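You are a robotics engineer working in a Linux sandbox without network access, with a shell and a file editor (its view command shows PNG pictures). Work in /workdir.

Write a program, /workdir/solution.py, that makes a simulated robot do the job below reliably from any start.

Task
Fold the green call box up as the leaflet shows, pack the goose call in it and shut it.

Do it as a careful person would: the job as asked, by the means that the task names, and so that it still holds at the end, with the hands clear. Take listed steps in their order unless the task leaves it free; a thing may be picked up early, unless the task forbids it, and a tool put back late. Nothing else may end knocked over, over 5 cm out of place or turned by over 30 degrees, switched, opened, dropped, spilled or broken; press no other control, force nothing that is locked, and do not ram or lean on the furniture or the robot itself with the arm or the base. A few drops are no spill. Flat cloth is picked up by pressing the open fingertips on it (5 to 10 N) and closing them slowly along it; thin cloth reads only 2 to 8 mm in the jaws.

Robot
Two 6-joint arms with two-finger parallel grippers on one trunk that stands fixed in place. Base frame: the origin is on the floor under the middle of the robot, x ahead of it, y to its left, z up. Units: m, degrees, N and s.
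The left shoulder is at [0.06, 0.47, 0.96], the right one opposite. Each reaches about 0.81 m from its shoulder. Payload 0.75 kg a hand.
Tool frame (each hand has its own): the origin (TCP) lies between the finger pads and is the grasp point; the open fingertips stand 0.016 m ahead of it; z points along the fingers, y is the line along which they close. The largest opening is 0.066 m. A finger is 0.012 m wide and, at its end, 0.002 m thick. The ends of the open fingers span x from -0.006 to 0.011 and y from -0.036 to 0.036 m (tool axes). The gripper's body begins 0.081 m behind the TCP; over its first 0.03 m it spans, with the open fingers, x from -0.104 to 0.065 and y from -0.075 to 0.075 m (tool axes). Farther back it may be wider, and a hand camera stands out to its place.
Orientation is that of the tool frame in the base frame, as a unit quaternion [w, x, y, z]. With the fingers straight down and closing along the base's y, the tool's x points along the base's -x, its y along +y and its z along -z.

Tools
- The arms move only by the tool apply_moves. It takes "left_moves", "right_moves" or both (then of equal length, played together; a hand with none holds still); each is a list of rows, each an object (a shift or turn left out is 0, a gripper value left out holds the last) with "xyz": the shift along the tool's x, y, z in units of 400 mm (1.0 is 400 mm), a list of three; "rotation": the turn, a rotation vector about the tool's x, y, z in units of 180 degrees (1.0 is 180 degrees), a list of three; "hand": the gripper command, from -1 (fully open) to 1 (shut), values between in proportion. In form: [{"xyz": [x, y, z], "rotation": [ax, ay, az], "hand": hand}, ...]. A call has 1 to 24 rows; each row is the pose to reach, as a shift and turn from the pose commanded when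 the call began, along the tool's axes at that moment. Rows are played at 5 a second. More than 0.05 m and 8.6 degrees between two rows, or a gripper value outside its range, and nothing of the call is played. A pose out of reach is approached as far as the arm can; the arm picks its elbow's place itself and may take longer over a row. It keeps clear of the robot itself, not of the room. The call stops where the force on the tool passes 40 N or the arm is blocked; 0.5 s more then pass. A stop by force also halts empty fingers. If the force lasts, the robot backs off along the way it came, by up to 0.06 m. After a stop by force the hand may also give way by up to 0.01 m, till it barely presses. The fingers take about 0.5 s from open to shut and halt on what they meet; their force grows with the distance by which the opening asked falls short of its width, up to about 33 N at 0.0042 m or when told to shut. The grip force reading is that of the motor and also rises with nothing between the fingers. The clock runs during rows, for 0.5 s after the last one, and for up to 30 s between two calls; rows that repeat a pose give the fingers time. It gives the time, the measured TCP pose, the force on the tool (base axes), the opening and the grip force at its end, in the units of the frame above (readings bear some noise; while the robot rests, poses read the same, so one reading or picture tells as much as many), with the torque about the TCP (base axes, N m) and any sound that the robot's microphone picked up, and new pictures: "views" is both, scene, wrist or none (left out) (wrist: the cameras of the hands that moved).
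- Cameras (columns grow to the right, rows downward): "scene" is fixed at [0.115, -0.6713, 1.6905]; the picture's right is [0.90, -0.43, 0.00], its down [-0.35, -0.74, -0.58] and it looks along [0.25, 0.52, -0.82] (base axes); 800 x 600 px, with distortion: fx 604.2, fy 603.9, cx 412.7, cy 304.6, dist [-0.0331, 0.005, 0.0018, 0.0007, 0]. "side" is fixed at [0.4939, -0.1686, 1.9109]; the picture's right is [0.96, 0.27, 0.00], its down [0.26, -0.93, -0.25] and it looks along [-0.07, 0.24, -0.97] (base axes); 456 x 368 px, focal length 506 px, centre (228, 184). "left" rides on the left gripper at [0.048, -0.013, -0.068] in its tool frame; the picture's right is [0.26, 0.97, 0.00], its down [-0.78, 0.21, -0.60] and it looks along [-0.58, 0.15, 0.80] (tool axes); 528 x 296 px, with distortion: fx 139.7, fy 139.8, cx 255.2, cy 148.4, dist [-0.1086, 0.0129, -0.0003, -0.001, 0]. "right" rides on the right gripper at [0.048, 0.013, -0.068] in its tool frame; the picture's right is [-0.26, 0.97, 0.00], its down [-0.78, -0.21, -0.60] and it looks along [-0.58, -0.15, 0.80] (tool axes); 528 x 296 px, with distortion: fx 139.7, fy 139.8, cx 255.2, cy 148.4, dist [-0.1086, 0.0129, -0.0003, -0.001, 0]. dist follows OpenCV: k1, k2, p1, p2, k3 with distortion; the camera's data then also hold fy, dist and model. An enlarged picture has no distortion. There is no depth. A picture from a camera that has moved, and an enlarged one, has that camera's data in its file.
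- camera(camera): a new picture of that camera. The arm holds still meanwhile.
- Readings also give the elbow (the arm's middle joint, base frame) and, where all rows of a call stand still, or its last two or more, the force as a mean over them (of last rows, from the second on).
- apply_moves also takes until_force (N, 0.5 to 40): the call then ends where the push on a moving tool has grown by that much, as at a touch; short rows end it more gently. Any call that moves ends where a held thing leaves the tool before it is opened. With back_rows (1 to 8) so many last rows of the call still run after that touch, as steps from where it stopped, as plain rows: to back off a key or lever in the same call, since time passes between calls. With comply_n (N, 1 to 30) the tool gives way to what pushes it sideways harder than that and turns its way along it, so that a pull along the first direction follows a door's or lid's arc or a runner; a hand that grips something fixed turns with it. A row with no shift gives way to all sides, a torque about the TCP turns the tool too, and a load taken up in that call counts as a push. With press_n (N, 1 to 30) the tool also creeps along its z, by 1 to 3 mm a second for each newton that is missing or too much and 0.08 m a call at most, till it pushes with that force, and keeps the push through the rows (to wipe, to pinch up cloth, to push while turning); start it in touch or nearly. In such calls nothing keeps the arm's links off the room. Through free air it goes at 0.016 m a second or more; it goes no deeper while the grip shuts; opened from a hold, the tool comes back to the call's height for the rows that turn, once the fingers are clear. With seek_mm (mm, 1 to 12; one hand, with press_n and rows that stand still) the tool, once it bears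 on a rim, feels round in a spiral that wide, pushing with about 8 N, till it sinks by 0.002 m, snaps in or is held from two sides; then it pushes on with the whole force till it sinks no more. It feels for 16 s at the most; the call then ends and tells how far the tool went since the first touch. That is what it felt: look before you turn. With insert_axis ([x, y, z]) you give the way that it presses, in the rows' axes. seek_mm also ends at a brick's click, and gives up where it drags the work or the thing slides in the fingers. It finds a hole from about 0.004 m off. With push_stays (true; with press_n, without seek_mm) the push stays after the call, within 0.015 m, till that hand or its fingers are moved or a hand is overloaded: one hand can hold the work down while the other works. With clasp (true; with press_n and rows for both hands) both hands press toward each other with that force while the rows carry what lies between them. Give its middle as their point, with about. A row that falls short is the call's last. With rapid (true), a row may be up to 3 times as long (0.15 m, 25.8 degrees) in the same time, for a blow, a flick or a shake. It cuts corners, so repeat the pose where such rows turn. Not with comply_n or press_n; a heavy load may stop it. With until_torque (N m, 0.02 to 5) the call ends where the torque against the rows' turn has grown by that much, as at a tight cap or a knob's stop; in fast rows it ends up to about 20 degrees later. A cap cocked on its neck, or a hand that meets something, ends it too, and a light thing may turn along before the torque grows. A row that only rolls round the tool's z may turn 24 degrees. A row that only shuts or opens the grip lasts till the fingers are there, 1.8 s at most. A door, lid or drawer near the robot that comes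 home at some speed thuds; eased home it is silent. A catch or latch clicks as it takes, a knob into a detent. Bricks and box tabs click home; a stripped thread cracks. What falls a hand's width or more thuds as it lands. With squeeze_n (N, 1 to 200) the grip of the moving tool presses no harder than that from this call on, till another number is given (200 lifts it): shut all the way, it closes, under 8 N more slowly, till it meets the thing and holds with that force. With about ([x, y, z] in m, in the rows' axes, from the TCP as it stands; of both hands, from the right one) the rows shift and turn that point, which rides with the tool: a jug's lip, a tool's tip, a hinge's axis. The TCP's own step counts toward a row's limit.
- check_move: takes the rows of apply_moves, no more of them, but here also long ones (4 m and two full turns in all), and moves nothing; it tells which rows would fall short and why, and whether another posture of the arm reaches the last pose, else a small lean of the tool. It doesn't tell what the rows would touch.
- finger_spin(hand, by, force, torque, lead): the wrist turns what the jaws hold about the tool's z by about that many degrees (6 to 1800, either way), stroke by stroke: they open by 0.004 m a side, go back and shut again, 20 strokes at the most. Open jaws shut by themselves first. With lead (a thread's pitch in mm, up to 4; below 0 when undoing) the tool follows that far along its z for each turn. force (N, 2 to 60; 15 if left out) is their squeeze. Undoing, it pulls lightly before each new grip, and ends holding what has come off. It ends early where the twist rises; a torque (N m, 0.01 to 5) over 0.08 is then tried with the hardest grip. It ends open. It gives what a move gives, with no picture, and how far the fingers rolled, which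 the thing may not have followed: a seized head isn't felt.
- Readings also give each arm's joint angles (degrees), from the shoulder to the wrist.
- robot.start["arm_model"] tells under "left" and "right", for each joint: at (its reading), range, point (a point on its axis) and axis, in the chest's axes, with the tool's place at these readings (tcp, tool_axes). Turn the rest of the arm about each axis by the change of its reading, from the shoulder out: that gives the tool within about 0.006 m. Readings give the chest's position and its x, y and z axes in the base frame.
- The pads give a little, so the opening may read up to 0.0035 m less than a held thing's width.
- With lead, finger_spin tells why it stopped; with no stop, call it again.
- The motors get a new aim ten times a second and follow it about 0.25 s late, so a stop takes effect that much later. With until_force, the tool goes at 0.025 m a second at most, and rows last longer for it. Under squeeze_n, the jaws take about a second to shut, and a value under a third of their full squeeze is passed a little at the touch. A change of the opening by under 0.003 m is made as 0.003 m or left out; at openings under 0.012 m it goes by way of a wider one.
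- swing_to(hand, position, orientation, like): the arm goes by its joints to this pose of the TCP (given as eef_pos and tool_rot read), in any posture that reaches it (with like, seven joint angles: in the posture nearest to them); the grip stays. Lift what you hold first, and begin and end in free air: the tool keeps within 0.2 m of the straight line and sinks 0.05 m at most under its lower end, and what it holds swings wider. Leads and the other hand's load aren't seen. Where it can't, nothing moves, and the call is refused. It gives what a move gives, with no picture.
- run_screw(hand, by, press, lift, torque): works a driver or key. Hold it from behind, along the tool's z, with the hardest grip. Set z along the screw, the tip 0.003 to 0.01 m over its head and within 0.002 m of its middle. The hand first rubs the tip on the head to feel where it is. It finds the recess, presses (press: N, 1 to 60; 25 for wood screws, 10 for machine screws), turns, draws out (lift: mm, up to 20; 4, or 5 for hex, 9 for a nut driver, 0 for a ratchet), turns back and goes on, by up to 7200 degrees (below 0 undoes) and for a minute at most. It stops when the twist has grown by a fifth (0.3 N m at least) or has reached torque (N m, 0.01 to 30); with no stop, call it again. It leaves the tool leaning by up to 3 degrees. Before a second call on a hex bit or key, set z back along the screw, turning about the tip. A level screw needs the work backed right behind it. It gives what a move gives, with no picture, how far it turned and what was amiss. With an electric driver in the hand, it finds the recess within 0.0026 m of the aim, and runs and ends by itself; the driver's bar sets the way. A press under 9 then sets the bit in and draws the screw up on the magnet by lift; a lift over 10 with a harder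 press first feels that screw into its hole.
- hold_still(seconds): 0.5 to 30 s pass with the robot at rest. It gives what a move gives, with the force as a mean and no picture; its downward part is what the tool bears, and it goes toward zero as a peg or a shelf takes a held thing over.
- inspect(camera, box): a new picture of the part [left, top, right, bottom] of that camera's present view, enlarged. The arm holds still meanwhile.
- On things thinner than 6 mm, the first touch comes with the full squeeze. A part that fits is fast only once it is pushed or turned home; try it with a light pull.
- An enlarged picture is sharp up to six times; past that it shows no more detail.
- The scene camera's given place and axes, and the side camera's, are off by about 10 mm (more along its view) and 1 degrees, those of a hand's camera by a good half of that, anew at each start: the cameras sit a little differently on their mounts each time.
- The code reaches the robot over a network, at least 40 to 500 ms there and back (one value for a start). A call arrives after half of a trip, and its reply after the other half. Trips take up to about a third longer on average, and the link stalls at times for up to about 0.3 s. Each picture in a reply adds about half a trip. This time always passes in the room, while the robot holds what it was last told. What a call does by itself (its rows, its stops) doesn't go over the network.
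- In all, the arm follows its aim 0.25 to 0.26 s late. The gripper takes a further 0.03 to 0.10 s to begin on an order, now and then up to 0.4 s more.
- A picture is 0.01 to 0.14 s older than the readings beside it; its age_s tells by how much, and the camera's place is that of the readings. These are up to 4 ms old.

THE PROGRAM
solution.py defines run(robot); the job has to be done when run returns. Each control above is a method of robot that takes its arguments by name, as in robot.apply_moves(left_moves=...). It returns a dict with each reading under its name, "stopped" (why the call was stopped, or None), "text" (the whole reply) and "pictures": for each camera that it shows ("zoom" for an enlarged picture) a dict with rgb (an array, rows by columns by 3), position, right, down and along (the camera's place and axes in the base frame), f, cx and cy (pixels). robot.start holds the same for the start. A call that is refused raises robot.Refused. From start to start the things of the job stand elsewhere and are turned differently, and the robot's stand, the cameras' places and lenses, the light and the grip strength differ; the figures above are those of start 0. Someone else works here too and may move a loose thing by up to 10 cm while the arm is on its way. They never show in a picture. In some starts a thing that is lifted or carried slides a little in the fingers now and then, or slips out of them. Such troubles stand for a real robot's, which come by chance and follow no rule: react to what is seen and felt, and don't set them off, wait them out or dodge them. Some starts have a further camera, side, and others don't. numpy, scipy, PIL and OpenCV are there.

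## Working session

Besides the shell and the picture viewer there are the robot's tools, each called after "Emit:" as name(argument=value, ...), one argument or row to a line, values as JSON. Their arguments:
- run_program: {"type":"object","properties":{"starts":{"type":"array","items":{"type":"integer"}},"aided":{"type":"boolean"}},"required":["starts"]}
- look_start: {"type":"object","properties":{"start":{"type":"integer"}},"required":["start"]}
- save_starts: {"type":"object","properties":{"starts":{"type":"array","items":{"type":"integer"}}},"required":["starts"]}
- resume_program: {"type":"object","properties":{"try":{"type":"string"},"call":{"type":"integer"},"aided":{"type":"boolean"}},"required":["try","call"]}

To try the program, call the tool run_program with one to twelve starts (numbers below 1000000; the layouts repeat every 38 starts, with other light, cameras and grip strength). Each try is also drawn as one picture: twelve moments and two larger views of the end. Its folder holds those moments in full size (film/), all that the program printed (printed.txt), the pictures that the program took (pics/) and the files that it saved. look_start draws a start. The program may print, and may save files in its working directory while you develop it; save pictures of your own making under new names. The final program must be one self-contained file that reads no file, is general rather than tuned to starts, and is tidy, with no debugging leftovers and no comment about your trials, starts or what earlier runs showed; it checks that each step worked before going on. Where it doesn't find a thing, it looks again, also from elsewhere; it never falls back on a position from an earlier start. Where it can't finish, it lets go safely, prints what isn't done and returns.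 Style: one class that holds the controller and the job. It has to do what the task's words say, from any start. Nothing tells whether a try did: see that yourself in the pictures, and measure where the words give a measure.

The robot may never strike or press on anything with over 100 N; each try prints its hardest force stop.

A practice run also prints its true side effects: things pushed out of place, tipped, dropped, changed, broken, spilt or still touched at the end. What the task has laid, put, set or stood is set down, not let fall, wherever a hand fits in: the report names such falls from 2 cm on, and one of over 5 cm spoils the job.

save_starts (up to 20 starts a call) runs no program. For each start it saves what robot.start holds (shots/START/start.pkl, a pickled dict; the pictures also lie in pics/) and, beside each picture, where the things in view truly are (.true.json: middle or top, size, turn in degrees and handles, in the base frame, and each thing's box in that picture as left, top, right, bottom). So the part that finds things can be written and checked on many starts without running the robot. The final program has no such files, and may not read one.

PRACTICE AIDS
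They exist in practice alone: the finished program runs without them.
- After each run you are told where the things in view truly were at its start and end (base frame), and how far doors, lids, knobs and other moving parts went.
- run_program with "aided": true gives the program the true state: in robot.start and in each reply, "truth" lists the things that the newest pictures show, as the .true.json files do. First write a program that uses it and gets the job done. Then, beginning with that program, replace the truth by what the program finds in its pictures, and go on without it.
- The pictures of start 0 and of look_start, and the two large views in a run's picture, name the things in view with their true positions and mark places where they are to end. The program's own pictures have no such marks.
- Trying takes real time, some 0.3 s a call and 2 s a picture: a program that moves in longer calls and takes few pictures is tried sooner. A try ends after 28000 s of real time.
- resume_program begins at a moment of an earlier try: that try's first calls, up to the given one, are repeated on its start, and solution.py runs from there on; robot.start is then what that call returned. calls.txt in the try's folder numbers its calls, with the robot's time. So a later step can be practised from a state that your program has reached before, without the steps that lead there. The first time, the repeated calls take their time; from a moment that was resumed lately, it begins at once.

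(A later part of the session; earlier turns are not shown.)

```bash
cd /workdir && cat src/e_fold.py src/f_sides.py src/g_lid.py
```

```text
    # ---------------------------------------------------------------- turning the flat blank

    def pin(self, hand, origin, yaw, place, height, push=(0, 0, 0)):
        """The shut fingertips over a place of the blank, when that lies at this origin and yaw."""
        p = origin + rz(yaw) @ [*place, height]
        R = ry(np.clip((340 - p[0]) / 10, -15, 10)) @ rx(-18 * SIDE[hand]) @ DOWN
        return Pose(p - R @ [2.5, 0, 16], R, 0.0, np.asarray(push, float))

    def drag(self, origin, yaw):
        """Slide the blank toward an origin and yaw under one fingertip of each hand, as far as one stroke goes."""
        def extent(angle):
            return (OUTLINE @ rz(angle)[0, :2]).max()

        limit = max(560, self.origin[0] + extent(self.yaw) - 20)
        path = [(self.origin, self.yaw)]
        for t in np.linspace(0, 1, 21)[1:]:
            o, a = self.origin + t * (origin - self.origin), self.yaw + t * (yaw - self.yaw)
            path.append((np.r_[max(min(o[0], limit - extent(a)), min(path[-1][0][0] + 15, 270)), o[1:]], a))

        def strokes(hand, place):
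            for i, (o, a) in enumerate(path):
                pose = self.pin(hand, o, a, place, 3)
                wrist = pose.p - WRIST * pose.R[:, 2] - SHOULDER[hand]
                if pose.p[0] < DECK or not 250 < np.linalg.norm(wrist) < 575:
                    return i
            return len(path)

        def merit(pair):
            count = min(reach[h][place] for h, place in zip(HANDS, pair))
            apart = [rz(a)[:2, :2] @ np.subtract(*pair) for _, a in path[:count]]
            count = next((i for i, d in enumerate(apart) if d[1] < 60 or np.hypot(*d) < 220), count)
            return count, np.hypot(*np.subtract(*pair))

        reach = {h: {place: strokes(h, place) for place in PINS} for h in HANDS}
        pair = max(((a, b) for a in PINS for b in PINS), key=merit)
        path, places = path[:merit(pair)[0]], dict(zip(HANDS, pair))
        if len(path) < 2:
            raise Trouble('the blank lies where the hands cannot turn it')
        self.travel(**{h: self.pin(h, *path[0], places[h], 70) for h in HANDS})
        self.move(**{h: [self.pin(h, *path[0], places[h], 12)] for h in HANDS})
        routes = {}
        for h in HANDS:
            track = [self.pin(h, *stage, places[h], 3, (0, 0, -8)) for stage in path]
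            routes[h] = [blend(self.goal[h], track[0], 0.7), track[0], track[0]]
            for a, b in zip(track, track[1:]):
                routes[h].append(b._replace(push=b.push + 3.5 * unit(b.p - a.p + 1e-9)))
            routes[h] += [track[-1], self.pin(h, *path[-1], places[h], 15), self.pin(h, *path[-1], places[h], 80)]
        self.move(step=25, **routes)
        self.origin, self.yaw = path[-1]

    # ---------------------------------------------------------------- the front and back walls

    def blade(self, end, point, gap, lean=45, push=(0, 0, 0)):
        """The lower fingertip of the hand that works at this end of the box, leaning away from it."""
        return self.tip('left' if end == BACK else 'right', point, aim(-90 * end, 0, lean * end), gap, 1, push)

    def miss(self, hand):
        """How far the hand stands from its goal, in the box frame."""
        return rz(self.yaw).T @ (self.pose(hand).p - self.goal[hand].p) * [1, SIDE[hand], 1]

    def get_under(self, end, length, force, v=0.0):
        """Bring the lower fingertip under the card's edge at one end of the flat blank.

        The fingertip is too blunt to slide under, so it first raises the edge by friction until a crease takes a set.
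        """
        hand, out = 'left' if end == BACK else 'right', np.array([end, 0, 0])
        edge = on_wall(end, length, 0, v) + [0, 0, 1.6]

        def touch(gone, inward=0, down=0, up=0):
            return self.blade(end, edge + gone * out + [0, 0, up], OPEN, 53, [-end * inward, 0, -down])

        self.move(**{hand: [touch(12, up=8)]})
        for attempt in range(8):
            self.move(step=3, **{hand: [touch(8, 0, 3), touch(8, 0, 3), touch(-3, 2, 3), touch(-3, 2, 3)]})
            push = force * (1 + attempt % 3 / 6)
            route = [touch(0, f, down) for f, down in ((push / 2, 7), (push, 7), (push, 4), (push, 2))]
            for a in np.r_[np.array([0, 1.5, 3]) * WALL / length, 5:33:3]:
                up, inward = along(end, a)
                place = on_wall(end, length - a * (length - WALL) / 800, a, v) + 1.6 * inward
                route.append(self.blade(end, place, OPEN, 53, inward * moment(a) / length - push * up))
            self.move(firm=True, step=12, **{hand: route})
            self.move(**{hand: [self.shifted(hand, 12 * out), touch(12, up=12)]})
            self.move(step=4, **{hand: [touch(9), touch(-8, 0, 0), touch(-8, 0, 0)]})
            if end * self.miss(hand)[0] < 4:
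                return
        raise Trouble('no fingertip gets under the blank')

    def bend(self, end, angle, radius, gap=0, lean=50, v=22, share=1.0):
        return self.blade(end, on_wall(end, radius, angle, -end * v), gap, lean,
                          along(end, angle)[1] * share * moment(angle) / radius)

    def holder(self, end, height, force=0):
        """Both fingertips of the hand that works at this end, spread over the middle of the base."""
        return self.tip('left' if end == BACK else 'right', (5 * end, -22 * end, height), aim(0, 0, 35 * end), 60,
                        push=(0, 0, -force))

    def loosen_flap(self):
        self.travel(left=self.blade(BACK, (280, 0, 70), OPEN, 53), right=self.holder(FRONT, 70))
        self.move(right=[self.holder(FRONT, 15)])
        self.move(step=4, right=[self.holder(FRONT, 6, 12)])
        self.get_under(BACK, WALL + LID + FLAP, 4)
        self.move(left=[self.blade(BACK, (282, 0, 5), OPEN, 53), self.blade(BACK, (282, 0, 90), OPEN, 53)],
                  right=[self.holder(FRONT, 12), self.holder(FRONT, 90)])

    def fold_front(self):
        self.travel(right=self.blade(FRONT, (-135, 22, 70), OPEN, 53))
        self.travel(left=self.holder(BACK, 70))
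        self.move(left=[self.holder(BACK, 15)])
        self.move(step=4, left=[self.holder(BACK, 6, 12)])
        self.get_under(FRONT, WALL - 0.5, 13, 22)
        self.mark('under')
        route = [self.blade(FRONT, on_wall(FRONT, WALL, a, 22) + [9, 0, -7.5], 55 - a / 3, 55 - a / 3,
                            along(FRONT, a)[1] * moment(a) / WALL) for a in (15, 23, 31)]
        self.move(right=route)
        for angles in ((40, 50, 60), (70, 80, 90), (100, 110, 120), (128, 134, 140)):
            self.move(right=[self.bend(FRONT, a, 44, 25, min(40 + a / 10, 52)) for a in angles])
        self.move(right=[self.bend(FRONT, 140, 44, 0, 52)], left=[self.holder(BACK, 12), self.shifted('left', (60, 0, 90))])

    def fold_back(self):
        def lid(a):
            up, inward = along(BACK, 1.66 * a)
            return self.blade(BACK, on_wall(BACK, WALL, a) + 92 * up, OPEN, 45, inward * moment(a) / 150)

        self.travel(left=self.blade(BACK, (285, 0, 70), OPEN))
        self.move(step=15, left=[self.blade(BACK, (u, 0, w), OPEN) for u, w in ((285, 12), (280, 2.5))])
        self.move(step=8, left=[self.blade(BACK, (254, 0, 2.5), OPEN)])
        self.move(left=[self.blade(BACK, (238, 0, 60), OPEN), lid(25)], step=15)
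        self.move(left=[lid(a) for a in range(32, 65, 8)], step=15)
        self.move(left=[lid(a) for a in (52, 40, 30)] + [self.blade(BACK, (235, 0, 150), OPEN),
                        self.blade(BACK, (240, -22, 100), 0, 50), self.blade(BACK, (235, -22, 25), 0, 50)], step=25)
        self.mark('lid')
        self.move(left=[self.blade(BACK, (110, -22, 25), 0, 50)], step=15)
        self.move(left=[self.bend(BACK, a, 53) for a in (*range(50, 125, 10), 128, 135, 142)])
        self.snap()
        self.mark('both')
        self.wait(30)
        angles = range(135, 60, -10)
        self.move(left=[self.bend(BACK, a, 53, share=max(0, a - 90) / 60) for a in angles],
                  right=[self.bend(FRONT, a, 44, 0, 52, share=max(0, a - 90) / 60) for a in angles])
        self.move(left=[self.shifted('left', (60, 0, 20))], right=[self.shifted('right', (-40, 0, 40))])

    # ---------------------------------------------------------------- the ears and the side walls

    def pinch(self, height, gap, v=30):
        """The right hand astride the front wall."""
        return self.tip('right', (-51.5, v, height), aim(90), gap)

    def turn_box(self, origin, yaw):
        """Take the box by its front wall and slide it to a new place."""
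        self.travel(right=self.pinch(100, 44))
        self.move(step=15, right=[self.pinch(28, 44), self.pinch(28, 0), self.pinch(28, 0)])
        (first, start), route = (self.origin, self.yaw), []
        for t in np.linspace(0, 1, 17)[1:]:
            self.origin, self.yaw = first + t**2 * (origin - first), start + t * (yaw - start)
            route.append(self.pinch(28, 0))
        self.move(right=route)
        self.move(step=15, right=[self.pinch(28, 0), self.pinch(28, 30), self.pinch(100, 30)])

    def press_base(self, hand, v=15):
        """Hold the box down with the shut fingertips on its base."""
        def stick(height, force=0):
            return self.tip(hand, (-5, v, height), aim(180, 5, -5), push=(0, 0, -force))

        self.travel(**{hand: stick(110)})
        self.move(step=25, **{hand: [stick(14)]})
        self.move(step=4, **{hand: [stick(3, 12)]})

    def fold_ear(self, hand, end):
        def stick(angle, share=1.0, clear=0):
            up, inward = np.array([-end * sind(angle), cosd(angle), 0]), np.array([-end * cosd(angle), -sind(angle), 0])
            R = rz(end * 14 * max(0, angle - 60) / 95) @ aim(-90, 52)
            return self.tip(hand, [end * 53, 95, 15] + 32 * up - (3.5 + clear) * inward, R,
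                            push=inward * share * 0.28 * moment(max(angle, 0)) / 32)

        start = stick(-25, clear=12)
        self.move(**{hand: [start._replace(p=start.p + rz(self.yaw) @ [0, 45 * SIDE[hand], 10]), start]})
        for angles in ((0, 20, 40, 60), (80, 100, 120), (135, 147, 156)):
            self.move(step=8, **{hand: [stick(a) for a in angles]})
        self.wait(10)
        self.move(step=8, **{hand: [stick(a, max(0, a - 90) / 70) for a in (140, 120, 100, 80)]})
        self.move(**{hand: [self.shifted(hand, (0, 75, 12))]})

    def fold_ears(self, hand):
        self.travel(**{hand: self.tip(hand, (70, 190, 80), aim(-90, 52))})
        self.press_base(OTHER[hand])
        for end in (BACK, FRONT):
            self.fold_ear(hand, end)
        self.move(**{hand: [self.shifted(hand, (0, 0, 90))], OTHER[hand]: [self.shifted(OTHER[hand], (0, 0, 110))]})

    def on_ear(self, hand, u, w, force=0, v=76):
        """The shut fingers laid across the top of the back ear: pressing there brings the back wall upright."""
        return self.tip(hand, (u, v, w), aim(0, 62), push=(0, 0, -force))

    def grip_front(self, hand, height, gap, force=0, tilt=0, v=40, lean=22):
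        """A hand astride the front wall, out of the other hand's way; `tilt` raises the box's far side."""
        edge = np.array([0, 98.3, 0])
        return self.tip(hand, edge + rx(-tilt) @ ([-51.5, v, height] - edge), aim(90, lean + tilt), gap,
                        push=(0, 0, -force))

    def roll_side(self, hand):
        """Raise the outer wall and roll the inner wall over the ears: one finger backs the one, one leads the other."""
        other = OTHER[hand]

        def finger(point, lean, gap=0, push=(0, 0, 0)):
            return self.tip(hand, np.add(point, (3, 0, 0)), rx(-lean) @ aim(back=-18), gap, -1, push)

        def lead(*stages):
            return {hand: [finger(on_inner_wall(outer, inner, radius), lean, gap, 2 * across(inner)[1])
                           for outer, inner, radius, lean, gap in stages]}

        def astride(height, gap, force=0):
            return self.tip(hand, (3, 95, height), aim(back=-18), gap, push=(0, 0, -force))

        def let_go():
            self.move(step=15, **{other: [self.grip_front(other, w, g) for w, g in ((33, 0), (33, 30), (100, 30))]})

        self.travel(**{hand: aside(hand), other: self.grip_front(other, 100, 50)})
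        self.move(step=15, **{other: [self.grip_front(other, 33, g) for g in (50, 0, 0)]})
        self.origin, self.yaw = np.array([400, 0, self.origin[2]]), -11 * SIDE[hand]
        self.move(step=10, turn=3, **{other: [self.grip_front(other, 35, 0)]})
        self.travel(**{hand: finger((0, 265, 70), 47)})
        self.move(step=15, turn=3, **{other: [self.grip_front(other, 33, 0, 2, 13)], hand: [finger((0, 255, 18), 47)]})
        self.move(step=15, **{hand: [finger((0, 205, 18), 47)]})
        self.move(turn=3, **{other: [self.grip_front(other, 33, 0), self.grip_front(other, 33, 0, 10)]})
        self.move(step=12, **lead((22, 30, 38, 50, 0), (35, 48, 38, 50, 0), (52, 75, 38, 50, 30), (65, 98, 38, 52, 62)))
        self.move(step=12, **lead((78, 118, 39, 54, 63), (90, 135, 40, 54, 63), (90, 165, 42, 35, 57)))
        if hand == 'left':
            let_go()
            self.travel(**{other: self.on_ear(other, -10, 110, v=125)})
            self.move(**{other: [self.on_ear(other, 24, 72)]})
            self.move(step=4, **{other: [self.on_ear(other, 18, 59, 4), self.on_ear(other, 11, 50, 5)]})
        for stages in (((90, 185, 42, 22, 52), (90, 200, 42, 11, 47)), ((90, 225, 42, 0, 37),), ((90, 245, 42, 0, 26),)):
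            self.move(step=12, **lead(*stages)) or self.move(step=12, **lead(stages[-1]))
        self.move(**{hand: [astride(32, 0)] * 3})
        self.move(**{hand: [astride(32, 0)] * 2}, squeeze_n=9)
        self.move(step=2, **{hand: [astride(28, 0, 6), astride(20, 0, 9)]})
        self.move(step=15, **{hand: [astride(20, 30), astride(100, 30)]}, squeeze_n=200)
        if hand == 'left':
            self.move(**{other: [self.on_ear(other, 10, 70), self.on_ear(other, -10, 110, v=125)]})
        self.move(**{hand: [self.on_ear(hand, -5, 110, v=82), self.on_ear(hand, -5, 74, v=82)]})
        self.move(step=3, **{hand: [self.on_ear(hand, -5, 65, 8, 82)] * 2})
        self.move(**{hand: [self.on_ear(hand, -5, 110, v=110)]})
        if hand == 'right':
            let_go()
        self.snap()

    # ---------------------------------------------------------------- the call and the lid

    def over_call(self, centre, heading, height, gap):
        """The right hand astride the call, with the wrist as near the middle of its range as may be."""
        def pose(turn):
            R = rz(heading + turn) @ DOWN
            return Pose(centre + [0, 0, 4 + height] - 2.5 * R[:, 0], R, float(gap), np.zeros(3))

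        return min(map(pose, (0, 180)), key=lambda p: abs(inverse('right', p.p, p.R)[5]))

    def take_call(self, centre, heading):
        self.travel(right=self.over_call(centre, heading, 90, OPEN))
        self.move(step=15, right=[self.over_call(centre, heading, 0, g) for g in (OPEN, OPEN, 0, 0)])
        return self.move(step=25, right=[self.over_call(centre, heading, 75, 0)])

    def pack_call(self):
        def held(u, height, gap=0, v=0):
            return self.tip('right', (u, v, 19 + height), aim(-90, 0, -20), gap, depth=12)

        if not (self.travel(right=held(-50, 75, v=210)) and self.move(step=30, right=[held(-35, 75), held(0, 55), held(6, 15)])):
            return False
        self.move(step=4, right=[held(6, 2), held(6, 2)])
        self.snap()
        self.move(step=20, right=[held(6, 2, 40), held(6, 2, 40), held(-5, 50, 40), held(-50, 110, 40), held(-70, 120, 40, 200)])
        return True

    def hold_front(self, hand, origin, yaw, v=40, lean=22):
        self.travel(**{hand: self.grip_front(hand, 100, 50, v=v, lean=lean)})
        self.move(step=15, **{hand: [self.grip_front(hand, 33, g, v=v, lean=lean) for g in (50, 0, 0)]})
        self.origin, self.yaw = np.r_[origin, self.origin[2]], yaw
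        self.move(step=10, turn=3, **{hand: [self.grip_front(hand, w, 0, f, v=v, lean=lean) for w, f in ((35, 0), (33, 10))]})

    def leave(self, hand):
        self.move(step=15, **{hand: [self.shifted(hand, (0, 0, 0)), self.shifted(hand, (0, 0, 0), 30),
                                     self.shifted(hand, (-5, 0, 70), 30)]})
        self.travel(**{hand: aside(hand)})

    def by_lid(self, lid, gap=0, force=0, v=72):
        """The right hand astride the lid, from the side."""
        return self.tip('right', on_lid(lid, 60 + (v - 72) / 4, 0, v), aim(-90, 68, -lid), gap, push=(0, 0, -force))

    def by_flap(self, lid, flap, gap=0, force=0, radius=28):
        """The left hand astride the tuck flap."""
        place = on_lid(lid, LID, 0, 25) + radius * along(BACK, 90 + lid + flap)[0]
        return self.tip('left', place, aim(-90, 15, -lid - flap), gap, push=(0, 0, -force))

    def hold_lid(self):
        """Pinch the lid past its flat wing, and press the box onto the table by it."""
        self.travel(right=self.by_lid(-15, OPEN, v=165))
        self.move(step=20, right=[self.by_lid(-15, OPEN), self.by_lid(AJAR, 20), self.by_lid(AJAR), self.by_lid(AJAR)])
        self.move(right=[self.by_lid(AJAR, force=8)])

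    def bend_flap(self):
        """Pinch the tuck flap, bend it past square and keep hold of it where it springs back to."""
        def turn(*stages):
            self.move(left=[self.by_flap(lid, flap) for lid, flap in stages],
                      right=[self.by_lid(lid, force=8) for lid, _ in stages])

        self.travel(left=self.by_flap(AJAR, 20, OPEN, radius=90))
        self.move(step=20, left=[self.by_flap(AJAR, 10, OPEN, radius=60), self.by_flap(AJAR, 0, OPEN)] + [self.by_flap(AJAR, 0)] * 2)
        turn((-12, 20), (-16, 40), (-20, 60))
        turn((-23, 80), (-26, 100), (-26, 118))
        self.snap()
        turn((-22, 100), (-15, 80), (AJAR, 65))
        self.move(left=[self.by_flap(AJAR, 65, force=8)])

    def fold_wing(self, hand):
        """Fold a wing round onto the lid and pinch it there, so that it springs back no further than square."""
        def finger(angle, gap, clear, radius=36):
            place = on_lid(AJAR, 55, radius * sind(angle) - clear * cosd(angle), 86.9 + radius * cosd(angle) + clear * sind(angle))
            return self.tip(hand, place, aim(-90, 68, -AJAR), gap, -1)

        self.travel(**{hand: finger(0, 50, 20, 85)})
        self.move(step=15, **{hand: [finger(0, 50, 20)]})
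        for stages in (((0, 50, 4), (20, 50, 4), (40, 50, 4), (60, 50, 3)), ((80, 50, 2), (100, 48, 2), (115, 42, 2)),
                       ((130, 32, 1.5), (145, 24, 1.5), (160, 16, 1.5))):
            route = [finger(*stage) for stage in stages]
            self.move(step=10, **{hand: route}) or self.move(step=10, **{hand: route[-1:]})
        self.wait(6)
        self.snap()
        self.move(step=15, **{hand: [finger(140, 40, 3), finger(110, 50, 3), finger(80, 50, 6), finger(30, 50, 10, 90)]})

    def fold_lid(self):
        self.hold_front('left', (355, 20), 0)
        self.hold_lid()
        self.leave('left')
        self.mark('held')
        self.fold_wing('left')
        self.mark('wingL')
        self.move(left=[self.shifted('left', (-20, 40, 120))])
        self.bend_flap()
        self.mark('flap')
        self.move(step=20, right=[self.by_lid(AJAR), self.by_lid(AJAR, 40), self.by_lid(AJAR, 50, v=165)])
        self.fold_wing('right')
        self.move(step=20, left=[self.by_flap(AJAR, 65), self.by_flap(AJAR, 65, 30), self.by_flap(AJAR, 65, 30, radius=85)])
        self.travel(left=aside('left'))

    def shut_lid(self):
        """Draw the lid down by its flap, squeeze the two together, lead the flap in and press the lid home."""
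        def on_top(lid, flap, back, gap, force=0):
            return self.tip('left', on_flap(lid, flap, 36) + [0, 10, 0], aim(-90, 12, back), gap, -1, (0, 0, -force))

        def tent(lid, flap, down_lid):
            span = on_lid(lid, LID - down_lid, -1.5) - on_flap(lid, flap, 36)
            return on_top(lid, flap, -np.degrees(np.arctan2(span[2], span[0])), np.linalg.norm(span), 3)

        def press(lid, back, gap, force):
            return self.tip('left', on_lid(lid, 66, -1.5, 10), aim(-90, 12, back), gap, 1, (0, 0, -force))

        start = on_top(-15, 55, 5, OPEN)
        self.travel(left=start._replace(p=start.p + rz(self.yaw) @ [-25, 30, 35]), right=self.on_ear('right', 0, 85, v=130))
        self.move(step=20, left=[start], right=[self.on_ear('right', 0, 72, v=96)])
        self.move(step=3, right=[self.on_ear('right', 0, 65, 14, 96)])
        self.steer('left', [on_top(0, 70, 12, 50, 3), tent(15, 80, 16), tent(30, 92, 25), tent(42, 108, 30), tent(52, 116, 30),
                            tent(60, 116, 31), tent(68, 112, 32), press(69, -22, 52, 4), press(75, -10, OPEN, 6),
                            press(84, -6, OPEN, 8), press(93, -3, OPEN, 11)])
        self.wait(10)
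        self.move(step=10, left=[self.shifted('left', (0, 0, 10)), self.shifted('left', (0, 0, 60))],
                  right=[self.shifted('right', (0, 0, 10)), self.shifted('right', (0, 40, 40))])
        self.travel(**{h: aside(h) for h in HANDS})
        self.wait(20)
        self.snap()
```

```bash
cd /workdir && for f in dev/hook.py dev/mk.py dev/dry.py dev/o.sh dev/s3.py dev/s4.py dev/lib.py dev/cal2.py; do echo "#### $f"; cat $f; done
```

```text
#### dev/hook.py

# ------------------------------------------------------------------ development harness
import pickle, time, base64, zlib
_out=open('out.txt','w')
def say(*a): print(*a,file=_out,flush=True)
def fmt(v,k=0): return '['+' '.join('%.*f'%(k,x) for x in v)+']'
SHORT={'front wall':'F','back wall':'B','lid':'Lid','tuck flap':'T'}
for _a in('left','right'):
    for _n,_k in(('front ear','fe'),('back ear','be'),('outer wall','o'),('wall top','t'),('inner wall','i'),('lid wing','w')): SHORT[_a+' '+_n]=_a[0].upper()+_k
def truth_of(r): return {t['name']:t for t in r.get('truth',[])}
class Dev(BoxPacker):
    SKIP=('robot','reply','log','marks','shown')
    def __init__(s,robot):
        super().__init__(robot); s.n=0; s.fing={}; s.log=[]; s.marks={}; s.shown={}; s.cams={k:{a:(b if a!='rgb' else b.shape) for a,b in v.items()} for k,v in robot.start.get('pictures',{}).items()}
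        if STATE: s.__dict__.update(pickle.loads(zlib.decompress(base64.b64decode(STATE)))); s.goal={h:Pose(*g) for h,g in s.goal.items()}
    def mark(s,name):
        d={k:v for k,v in s.__dict__.items() if k not in s.SKIP}; d['goal']={h:tuple(g) for h,g in s.goal.items()}
        s.marks[name]=(s.n,pickle.dumps(d)); pickle.dump(s.marks,open('marks.pkl','wb')); say('==',name,'call',s.n,'t=%.0f'%s.reply['time'])
    def local(s,h):
        P=s.pose(h); return rz(s.yaw).T@(P.p+P.R@[2.5,s.fing.get(h,0)*s.goal[h].gap/2,16]-s.origin)*[1,SIDE[h],1]
    def call(s,name,**k):
        r=super().call(name,**k); s.n+=1
        s.log.append((s.n,name,{a:b for a,b in k.items() if not a.endswith('moves')},{a:b for a,b in r.items() if a!='pictures'},dict(s.command),{h:tuple(g) for h,g in s.goal.items()}))
        if name in('apply_moves','hold_still','swing_to'):
            o='#%d'%s.n
            for h in HANDS:
                if h+'_moves' in k and s.origin is not None:
                    P=s.pose(h); g=s.goal[h]; e=rz(s.yaw).T@(P.p-g.p)*[1,SIDE[h],1]
                    o+=' %s%s e%s'%(h[0].upper(),fmt(s.local(h)),fmt(e))
                    if g.gap<12: o+=' g%.1f'%s.gap(h)
                    if np.linalg.norm(r[h+'_wrist_force'])>FMIN: o+=' F'+fmt(rz(s.yaw).T@r[h+'_wrist_force']*[1,SIDE[h],1])
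            T=truth_of(r); now={SHORT[n[15:]]:round(t['now']) for n,t in sorted(T.items()) if 'now' in t}
            b=T.get('green call box')
            if b: now['box']=(*[round(1000*x) for x in b['centre']],round(b['yaw']+90))+((b['tilt'],) if b['tilt'] else ())
            b=T.get('goose call')
            if b: now['call']=(*[round(1000*x) for x in b['centre']],round(b['yaw']))+((b['tilt'],) if b['tilt'] else ())
            o+=' |'+''.join(' %s=%s'%(a,str(v).replace(' ','')) for a,v in now.items() if s.shown.get(a,0)!=v); s.shown.update(now)
            extra=[l[:110] for l in r['text'].split('\n') if l and not l.startswith(('time','left','right','chest','stops so far'))]
            say(o,*[l[:170] for l in extra])
        return r
    def tip(s,hand,point,R,gap=0.,finger=0,*a,**k):
        s.fing[hand]=finger*SIDE[hand]; return super().tip(hand,point,R,gap,finger,*a,**k)
    def true_box(s):
        b=truth_of(s.reply)['green call box']; s.origin=np.array([1000*b['centre'][0],1000*b['centre'][1],740.]); s.yaw=b['yaw']+90
    def snap(s,cam='scene',size=520,at=(0,0,50)):
        if DRY: return
        c=s.cams[cam]; d=(s.origin+at)/1000-c['position']; z=d@c['along']
        u=c['cx']+c['f']*(d@c['right'])/z; v=c['cy']+c['f']*(d@c['down'])/z; w=c['f']*size/z/2000
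        H,W=c['rgb'][:2]; hh=w*H/W; u=np.clip(u,w,W-w); v=np.clip(v,hh,H-hh)
        return s.call('inspect',camera=cam,box=[int(u-w),int(v-hh),int(u+w),int(v+hh)])
    def done(s): pickle.dump(s.log,open('log.pkl','wb'))
DRY=False; FMIN=20
#### dev/mk.py
import sys,pickle,base64,zlib,glob
# mk.py exp.py [run mark]: solution.py = src + harness + experiment
src=''.join(open(f).read() for f in sorted(glob.glob('src/*.py')) if 'z_' not in f)+open('dev/hook.py').read()
state=None;mark=None
if len(sys.argv)>2:
    run=glob.glob('runs/'+sys.argv[2]+'*')[0]; mark=sys.argv[3]; n,d=pickle.load(open(run+'/marks.pkl','rb'))[mark]
    state=base64.b64encode(zlib.compress(d)).decode(); print('resume',run[5:],'call',n)
src+='STATE=%r\nMARK=%r\n'%(state,mark)
open('solution.py','w').write(src+open('dev/'+sys.argv[1]).read())
#### dev/dry.py
# dry run of solution.py on a kinematic stand-in: reach, joint limits, clearances to table, deck and the other hand
import sys,pickle,numpy as np,os
from scipy.spatial import cKDTree
start=pickle.load(open('shots/%s/start.pkl'%(sys.argv[1] if len(sys.argv)>1 else 8),'rb'))
import json; start['truth']=json.load(open('shots/%s/pics/000_scene.true.json'%(sys.argv[1] if len(sys.argv)>1 else 8)))['things']
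src=open('solution.py').read(); os.makedirs('/tmp/dry',exist_ok=True); os.chdir('/tmp/dry'); G={}; exec(src,G); G['DRY']=True; G['say']=lambda *a:print(*a) if a[0]=='==' else None
globals().update({k:G[k] for k in 'forward inverse linkage turn_by Rotation LIMITS HANDS Dev'.split()})
def boxpts(x,y,z,d=8):
    g=np.stack(np.meshgrid(*[np.linspace(a,b,max(2,int(abs(b-a)/d)+1)) for a,b in(x,y,z)]),-1).reshape(-1,3); return g
def hand_pts(h,gap):
    P=[boxpts((-20,20),(-75,75),(-70,-95)),boxpts((20,35),(-40,40),(-90,-95)),boxpts((-30,25),(-28,28),(-95,-165)),boxpts((-104,-60),(-22,22),(-92,-130)),boxpts((-60,-30),(-15,15),(-110,-130)),
       boxpts((45,65),np.array([-23,-3])*(1 if h=='left' else -1),(-68,-88)),boxpts((-35,35),(-35,35),(-165,-235),12)]
    F=[]
    for t in np.arange(8,88,6):
        w=min(6+.34*t,27); a=.09*t; b=min(2+.37*t,24)
        for s in(1,-1): F+=[[2.5+x,s*(gap/2+y),16-t] for x in(-w,0,w) for y in(a,b)]
    return np.vstack(P),np.array(F)
class Fake:
    class Refused(Exception): pass
    def __init__(s):
        s.start=start; s.t=0; s.n=0; s.q={h:np.delete(np.array(start[h+'_joint angles']),2) for h in HANDS}; s.gap={h:66. for h in HANDS}; s.dev=None
    def state(s):
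        r=dict(stopped=None,text='',time=s.t,pictures={},truth=start['truth'])
        for h in HANDS:
            p,R=forward(h,s.q[h]); x=Rotation.from_matrix(R).as_quat()
            r.update({h+'_eef_pos':p/1000,h+'_tool_rot':[x[3],*x[:3]],h+'_joint angles':np.insert(s.q[h],2,0),h+'_finger_gap':max(s.gap[h],3)/1000,h+'_wrist_force':np.zeros(3),h+'_gripper_force':0})
        return r
    def hold_still(s,seconds): s.t+=seconds; s.n+=1; return s.state()
    def camera(s,**k): s.n+=1; return s.state()
    inspect=swing_to=camera
    def apply_moves(s,**k):
        s.n+=1; rows={h:k[h+'_moves'] for h in HANDS if h+'_moves' in k}; base={h:forward(h,s.q[h]) for h in rows}; worst={}
        def note(key,v,lim):
            if v<lim: worst[key]=min(worst.get(key,1e9),v)
        N=len(next(iter(rows.values())))
        for i in range(N):
            for h in rows:
                r=rows[h][i]; p,R=base[h]; q=inverse(h,p+R@np.array(r['xyz'])*400,R@turn_by(np.array(r['rotation'])*180),s.q[h])
                if q is None: note(h+' unreachable',0,1); continue
                note(h+' jump',-np.abs(q-s.q[h]).max(),-20); s.q[h]=q; s.gap[h]=33*(1-r['hand'])
                m=np.minimum(q-LIMITS[0],LIMITS[1]-q); note('%s limit j%d'%(h,m.argmin()),m.min(),6); note(h+' singular',abs(q[4]),14)
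            W={}
            for h in HANDS:
                q=s.q[h]+s.dev.offset[h]; p,R,pts,_=linkage(h,q); B,F=hand_pts(h,s.gap[h]); B=p+B@R.T; F=p+F@R.T; W[h]=np.vstack([B,F])
                if h in rows:
                    note(h+' table',B[:,2].min()-740,10); X=W[h]; note(h+' deck',np.maximum(X[:,0]-180,X[:,2]-835).min(),15)
            note('hands',cKDTree(W['left']).query(W['right'],distance_upper_bound=40)[0].min(),22)
        s.t+=.2*N+.7
        if worst: print('  #%d'%s.dev.n,{a:round(float(b)) for a,b in worst.items()})
        return s.state()
f=Fake(); init=Dev.__init__
def init2(s,robot):
    init(s,robot); f.dev=s
    if G['STATE']:
        for h in HANDS: f.q[h]=inverse(h,*s.command[h],np.array([45,30,100,0,120,0.])); f.gap[h]=s.goal[h].gap
        s.reply=f.state()
Dev.__init__=init2; Dev.true_box=(lambda s,tb=Dev.true_box:tb(s) if s.origin is None else None)
G['run'](f); print('time %.0f calls %d'%(f.t,f.n))
#### dev/o.sh
#!/bin/bash
# show the newest run's log (from a mark on) and tile its zooms
d=$(ls -d runs/* | tail -1); echo $d; tail -n ${1:-200} $d/out.txt; grep -A12 Traceback $d/printed.txt
ls $d/pics/*zoom*.png >/dev/null 2>&1 && python3 dev/tile.py /tmp/t.png ${2:-2} ${3:-600} $d/pics/*zoom*.png
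#### dev/s3.py
def wall(sign, r, a):
    n=np.array([-sign*sind(a),0,cosd(a)])
    return np.array([sign*(51.5+r*cosd(a)),0,1.5+r*sind(a)])-1.5*n, n
def moment(a): return .95*np.radians(min(a,14+.43*(a-14)))
def run(robot):
    global FMIN; FMIN=0
    c=Dev(robot)
    if not MARK:
        c.offset={'left':np.array([1.16,.55,-.64,-2.62,.07,.9]),'right':np.array([.42,.36,-.42,-1.25,-.12,-2.7])}
        for h in HANDS: c.take_over(h)
        c.true_box()
        for i in range(3):
            if abs(c.yaw-95)<6: break
            c.drag(np.array([335,50,740.]),95)
            if not DRY: c.true_box()
        c.mark('turned')
    H=aim(0,0,35); V=np.array([0,22,0])
    hold=lambda w,f=0:c.tip('left',(-10,-22,w),H,60,push=(0,0,-f))
    for trial,(lean,Fr,top) in enumerate(((45,10,12),(45,15,12),(20,10,12),(20,15,12),(45,12,30))):
        R=aim(90,0,-lean)
        fin=lambda p,gap=50,push=(0,0,0):c.tip('right',p+V,R,gap,1,push)
        if trial==0:
            c.travel(left=hold(70),right=fin([-125,0,70]))
            c.move(left=[hold(12)],right=[fin([-125,0,10])])
            c.move(step=4,left=[hold(3,14)])
        else: c.move(right=[fin([-125,0,30]),fin([-125,0,10])])
        if not DRY: c.true_box()
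        say('trial',lean,Fr)
        w=2*sind(lean)
        c.move(step=3,right=[fin([-120,0,w],push=(0,0,-2)),fin([-113,0,w],push=(2,0,-1)),fin([-112,0,w],push=(Fr/2,0,-2)),fin([-112,0,w],push=(Fr,0,-2))])
        P=[]
        for a in np.arange(0,top+1,3):
            p,n=wall(-1,60.5,a); P.append(fin(p+w*n,50,n*moment(a)/.06+Fr*np.array([cosd(a),0,-sind(a)])))
        c.move(right=P)
        c.move(right=[c.shifted('right',(-10,0,0))])
    c.done()
#### dev/s4.py
def run(robot):
    global FMIN; FMIN=14
    c=Dev(robot)
    def look():
        if not DRY: c.true_box()
    def turn():
        c.travel(left=Pose(np.array([350,420,950.]),DOWN,0.,np.zeros(3))); look(); c.turn_box(np.array([385,0,740.]),0)
    def pack():
        c.move(right=[c.shifted('right',(0,40,40))])
        for i in range(4):
            t=truth_of(c.reply)['goose call']; look()
            if c.take_call(np.array(t['centre'])*1000,t['yaw']) and c.pack_call(): break
            c.move(right=[c.shifted('right',(0,0,40),OPEN)])
    steps=[('loose',c.loosen_flap),('front',c.fold_front),('walls',c.fold_back),('faced',turn),
      ('earsL',lambda:(look(),c.fold_ears('left'))),('earsR',lambda:(look(),c.fold_ears('right'))),
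      ('sideL',lambda:(look(),c.roll_side('left'))),('sideR',lambda:(look(),c.roll_side('right'))),
      ('wings',lambda:(look(),c.fold_lid())),
      ('packed',pack),('shut',lambda:(c.travel(right=aside('right')),look(),c.shut_lid()))]
    names=['turned']+[n for n,_ in steps]
    for n,f in steps[names.index(MARK):]:
        f(); c.mark(n)
    c.done()
#### dev/lib.py
import glob,pickle,json,time,sys,os
exec(''.join(open(f).read() for f in sorted(glob.glob('/workdir/src/*.py')) if 'z_' not in f))
np.set_printoptions(precision=1,suppress=True,linewidth=200)
def draw(view,rgb,box,k=2,crop=True):
    im=cv2.resize(np.asarray(rgb)[...,::-1].copy(),None,fx=k,fy=k,interpolation=cv2.INTER_CUBIC)
    P,_,N=folded(box); px=project(view,seen_side(view,P,N)); q=(px+.5)*k-.5
    for i in range(len(RIMS)): cv2.polylines(im,[np.round(16*q[OWNER==i]).astype(np.int32)],True,(255,0,255),1,cv2.LINE_AA,4)
    i,p,_,_=edges(view,box,2)
    for u in (p+.5)*k-.5: cv2.circle(im,tuple(np.round(u).astype(int)),1,(0,255,255),-1)
    if crop:
        lo=np.clip(q.min(0)-25,0,None).astype(int); hi=np.clip(q.max(0)+25,lo+20,None).astype(int); im=im[lo[1]:hi[1],lo[0]:hi[0]]
    return im
def sheet(ims,cols,w=400,h=300,out='/tmp/t.png'):
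    T=[]
    for im in ims:
        t=np.zeros((h,w,3),np.uint8)
        if im.size:
            k=min(w/im.shape[1],h/im.shape[0]); im=cv2.resize(im,(max(1,int(im.shape[1]*k)),max(1,int(im.shape[0]*k))),interpolation=cv2.INTER_AREA); t[:im.shape[0],:im.shape[1]]=im
        T.append(t)
    while len(T)%cols: T.append(0*T[0])
    cv2.imwrite(out,np.vstack([np.hstack(T[i:i+cols]) for i in range(0,len(T),cols)]))
#### dev/cal2.py
import sys; sys.path.insert(0,'dev')
from vis0 import *; from kin import *
D=pickle.load(open(sys.argv[1]+'/cal.pkl','rb'))
def axes(h,q):
    q=np.radians(q); s=SG[h]; A=[];P=[]
    A.append([0,0,s]);P.append(SH[h]); R=Rz(s*q[0]); A.append(R[:,1]);P.append(SH[h]); R=R@Ry(q[1]); e=SH[h]+R@[.05955,0,.3]
    A.append(R[:,1]);P.append(e); R=R@Ry(q[2]-np.pi/2); w=e+R@[.3,0,0]; A.append(s*R[:,0]);P.append(w); R=R@Rx(s*q[3]); A.append(R[:,1]);P.append(w); R=R@Ry(q[4]); A.append(s*R[:,0]);P.append(w)
    return np.array(A,float),np.array(P)
def grav(h,q):
    p,R,e,w=fk(h,q,True); A,P=axes(h,q)
    M=[(1,.8,SH[h]+.7*(e-SH[h])),(2,.32,e+.35*(w-e)),(3,.41,e+.88*(w-e)),(4,.12,w+.05*R[:,2]),(5,.85,p+R@[-.018,0,-.095])]
    return np.array([sum(A[j]@np.cross(x-P[j],[0,0,-9.81*m]) for k,m,x in M if k>=j) for j in range(6)])
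for h in('left','right'):
    S=[d for d in D if d['h']==h]
    for d in S:
        d['q']=min(ik(h,d['pt'],d['Rt']),key=lambda q:np.abs(q-d['q']).sum()); d['g']=grav(h,d['q'])
        d['e']=d['q']-min(ik(h,*d['cmd']),key=lambda q:np.abs(q-d['q']).sum())
    def model(x,d,mode):
        q=d['q']+x[:6]
        if mode>0: q=q+x[12:18]*d['g']
        if mode>1: q=q+x[18:24]*np.tanh(d['g']/.02)
        if mode>2: q=q+x[24:30]*d['e']
        p,R=fk(h,q); pc=d['Rt'].T@(np.array(d['c']['position'])-d['pt']); Rc=d['Rt'].T@camR(d['c'])
        return p+R@(pc+x[6:9]/1000),R@Rot.from_rotvec(np.radians(x[9:12])).as_matrix()@Rc
    def res(x,mode):
        o=[]
        for d in S:
            p,R=model(x,d,mode); dR=d['Rc']@R.T; tip=d['pt']+d['Rt']@[0,0,.016]
            o+=[(d['pc']+dR@(tip-p)-tip)*1000,np.degrees(Rot.from_matrix(dR).as_rotvec())*3]
        return np.r_[np.concatenate(o),x[:9]/10,x[9:]/3]
    for mode in range(4):
        r=least_squares(res,np.zeros(30),args=(mode,)); e=r.fun[:-30].reshape(-1,6)
        print(h,mode,'rms',np.round(np.sqrt((e**2).mean(0))/[1,1,1,3,3,3],2)); print('   ',*[np.round(r.x[i:i+6],2) for i in range(0,12+6*mode,6)])
```

View /workdir/start0/pics/000_scene.png

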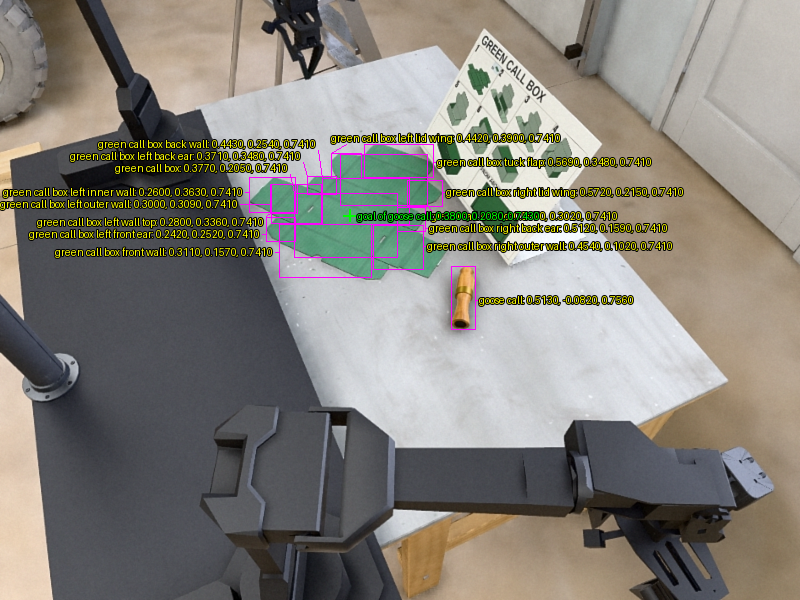

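```bash
cd /workdir && ls runs | tail -50 | tr '\n' ' '; ls runs/046_start8 runs/046_start8/pics; cat runs/046_start8/printed.txt | tail -20; python3 - <<'E'
import json
T=json.load(open('shots/8/pics/000_scene.true.json'))['things']
for t in T: print({k:v for k,v in t.items() if k!='box'})
E
```

```text
003_start10 004_start26 005_start8 006_start8 007_start8 008_start8 009_start8 010_start8 011_start8 012_start12 012_start14 012_start18 012_start4 012_start5 012_start8 013_start8 014_start8 015_start8 016_start8 017_start8 018_start8 019_start8 020_start8 021_start8 022_start8 023_start8 024_start8 025_start8 026_start8 027_start8 028_start8 029_start8 030_start8 031_start8 032_start8 033_start8 034_start8 035_start8 036_start8 037_start8 038_start8 039_start8 040_start8 041_start8 042_start8 043_start8 044_start8 045_start8 046_start8 runs/046_start8:
calls.txt
film
film.png
log.pkl
marks.pkl
out.txt
pics
printed.txt
solution.py

runs/046_start8/pics:
270_zoom.json
270_zoom.png
{'name': 'green call box', 'centre': [0.348, 0.035, 0.741], 'size': [0.196, 0.103, 0.003], 'yaw': -90.0, 'tilt': 0, 'foot_top_z': [0.74, 0.743]}
{'name': 'goose call', 'centre': [0.434, -0.28, 0.756], 'size': [0.132, 0.032, 0.032], 'yaw': -23.0, 'tilt': 0, 'foot_top_z': [0.74, 0.772]}
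{'name': 'green call box inside', 'top': [0.352, 0.035, 0.743], 'size': [0.152, 0.076], 'yaw': -90.0}
{'name': 'green call box left outer wall', 'centre': [0.348, 0.164, 0.741], 'moves': 'turns', 'axis': [1.0, 0.0, 0.0], 'pivot': [0.348, 0.133, 0.741], 'now': -0.0, 'shut_open': [90.0, 0.0]}
{'name': 'green call box left front ear', 'centre': [0.267, 0.153, 0.741], 'handles': [[0.271, 0.169, 0.741]], 'moves': 'turns', 'axis': [1.0, 0.0, 0.0], 'pivot': [0.265, 0.13, 0.741], 'now': -0.0, 'shut_open': [90.0, 0.0]}
{'name': 'green call box left wall top', 'centre': [0.348, 0.198, 0.741], 'moves': 'turns', 'axis': [1.0, 0.0, 0.0], 'pivot': [0.348, 0.194, 0.741], 'now': -0.0, 'shut_open': [90.0, 0.0]}
{'name': 'green call box left back ear', 'centre': [0.428, 0.152, 0.741], 'handles': [[0.424, 0.169, 0.741]], 'moves': 'turns', 'axis': [1.0, 0.0, 0.0], 'pivot': [0.43, 0.13, 0.741], 'now': 0.0, 'shut_open': [90.0, 0.0]}
{'name': 'green call box front wall', 'centre': [0.266, 0.035, 0.741], 'moves': 'turns', 'axis': [0.0, 1.0, 0.0], 'pivot': [0.296, 0.035, 0.741], 'now': 0.0, 'shut_open': [90.0, 0.0]}
{'name': 'green call box left inner wall', 'centre': [0.348, 0.231, 0.741], 'handles': [[0.348, 0.253, 0.741]], 'moves': 'turns', 'axis': [1.0, 0.0, 0.0], 'pivot': [0.348, 0.201, 0.741], 'now': -0.0, 'shut_open': [90.0, 0.0]}
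{'name': 'green call box right inner wall', 'centre': [0.347, -0.161, 0.741], 'handles': [[0.347, -0.183, 0.741]], 'moves': 'turns', 'axis': [-1.0, 0.0, 0.0], 'pivot': [0.347, -0.131, 0.741], 'now': -0.0, 'shut_open': [90.0, 0.0]}
{'name': 'green call box right wall top', 'centre': [0.347, -0.128, 0.741], 'moves': 'turns', 'axis': [-1.0, 0.0, 0.0], 'pivot': [0.347, -0.124, 0.741], 'now': -0.0, 'shut_open': [90.0, 0.0]}
{'name': 'green call box back wall', 'centre': [0.43, 0.035, 0.741], 'moves': 'turns', 'axis': [0.0, -1.0, 0.0], 'pivot': [0.399, 0.035, 0.741], 'now': -0.0, 'shut_open': [90.0, 0.0]}
{'name': 'green call box right outer wall', 'centre': [0.347, -0.094, 0.741], 'moves': 'turns', 'axis': [-1.0, 0.0, 0.0], 'pivot': [0.347, -0.063, 0.741], 'now': -0.0, 'shut_open': [90.0, 0.0]}
{'name': 'green call box right front ear', 'centre': [0.267, -0.082, 0.741], 'handles': [[0.271, -0.099, 0.741]], 'moves': 'turns', 'axis': [-1.0, 0.0, 0.0], 'pivot': [0.265, -0.06, 0.741], 'now': -0.0, 'shut_open': [90.0, 0.0]}
{'name': 'green call box left lid wing', 'centre': [0.51, 0.144, 0.741], 'handles': [[0.52, 0.166, 0.741]], 'moves': 'turns', 'axis': [1.0, 0.0, 0.0], 'pivot': [0.508, 0.122, 0.741], 'now': 0.0, 'shut_open': [90.0, 0.0]}
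{'name': 'green call box right back ear', 'centre': [0.428, -0.083, 0.741], 'handles': [[0.424, -0.1, 0.741]], 'moves': 'turns', 'axis': [-1.0, 0.0, 0.0], 'pivot': [0.43, -0.06, 0.741], 'now': 0.0, 'shut_open': [90.0, 0.0]}
```

```bash
cd /workdir && python3 dev/tile.py /tmp/t.png 2 600 shots/8/pics/000_left.png shots/8/pics/000_right.png shots/8/pics/000_side.png shots/8/pics/000_scene.png shots/21/pics/000_left.png shots/21/pics/000_right.png; cat dev/e4.py; cat dev/tile.py
```

```text
def run(robot):
    c=Ctl(robot); o,B=truebox(robot.start)
    c.off={'left':np.array([1.16,.55,-.64,-2.62,.07,.9]),'right':np.array([.42,.36,-.42,-1.25,-.12,-2.7])}
    W=lambda u,v,w:o+B@np.array([u,v,w])
    for h in HANDS: c.swing(h,[360,SIDE[h]*300,980],DOWN)
    Rr=B@Rx(15)@DOWN
    c.move(right=[tip(W(0,0,150),Rr),tip(W(0,0,15),Rr)]); st(c,'right'); c.settle('right'); st(c,'right')
    for w in (6,3,0,-3,-6): c.move(right=[tip(W(0,0,w),Rr)],step=3); st(c,'right',w)
    o,B=truebox(c.last)
    Rl=B@Rx(-20)@DOWN; g=30
    c.move(left=[tip(W(25,230,100),Rl,g,1),tip(W(25,230,10),Rl,g,1)]); st(c,'left'); c.settle('left'); st(c,'left')
    for w in (4,2,1,0,-1): c.move(left=[tip(W(25,230,w),Rl,g,1)],step=2); st(c,'left',w)
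    c.call('inspect',camera='left',box=[200,90,330,163])
    for v in (227,225,223,221): c.move(left=[tip(W(25,v,0),Rl,g,1)],step=2); st(c,'left',v)
    c.call('inspect',camera='left',box=[200,90,330,163])
    for a in (2,4,7,10,15,20,30,40,50,60):
        c.move(left=[tip(W(25,98+122*cosd(a),122*sind(a)),Rl,g,1)],step=4); st(c,'left',a)
        if a in (4,20,60): c.call('camera',camera='left')
    c.move(left=[tip(W(25,270,130),Rl,g,1)]); st(c,'left','rel')
    c.call('hold_still',seconds=5); st(c,'left','5s')
    save(c)
import sys,cv2,numpy as np
# tile.py out cols width files...
out,cols,w=sys.argv[1],int(sys.argv[2]),int(sys.argv[3]); ims=[]
gam=1.0; fs=sys.argv[4:]
if fs[0].startswith('g='): gam=float(fs[0][2:]); fs=fs[1:]
for f in fs:
    im=cv2.imread(f); h=int(im.shape[0]*w/im.shape[1]); im=cv2.resize(im,(w,h),interpolation=cv2.INTER_AREA if w<im.shape[1] else cv2.INTER_CUBIC)
    im=(255*(im/255.)**gam).astype(np.uint8)
    cv2.putText(im,f.split('/')[-1][:-4],(3,14),0,.5,(0,0,255),1); ims.append(im)
H=max(i.shape[0] for i in ims); ims=[np.vstack([i,np.zeros((H-i.shape[0],w,3),np.uint8)]) for i in ims]
while len(ims)%cols: ims.append(np.zeros_like(ims[0]))
cv2.imwrite(out,np.vstack([np.hstack(ims[i:i+cols]) for i in range(0,len(ims),cols)]))
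```

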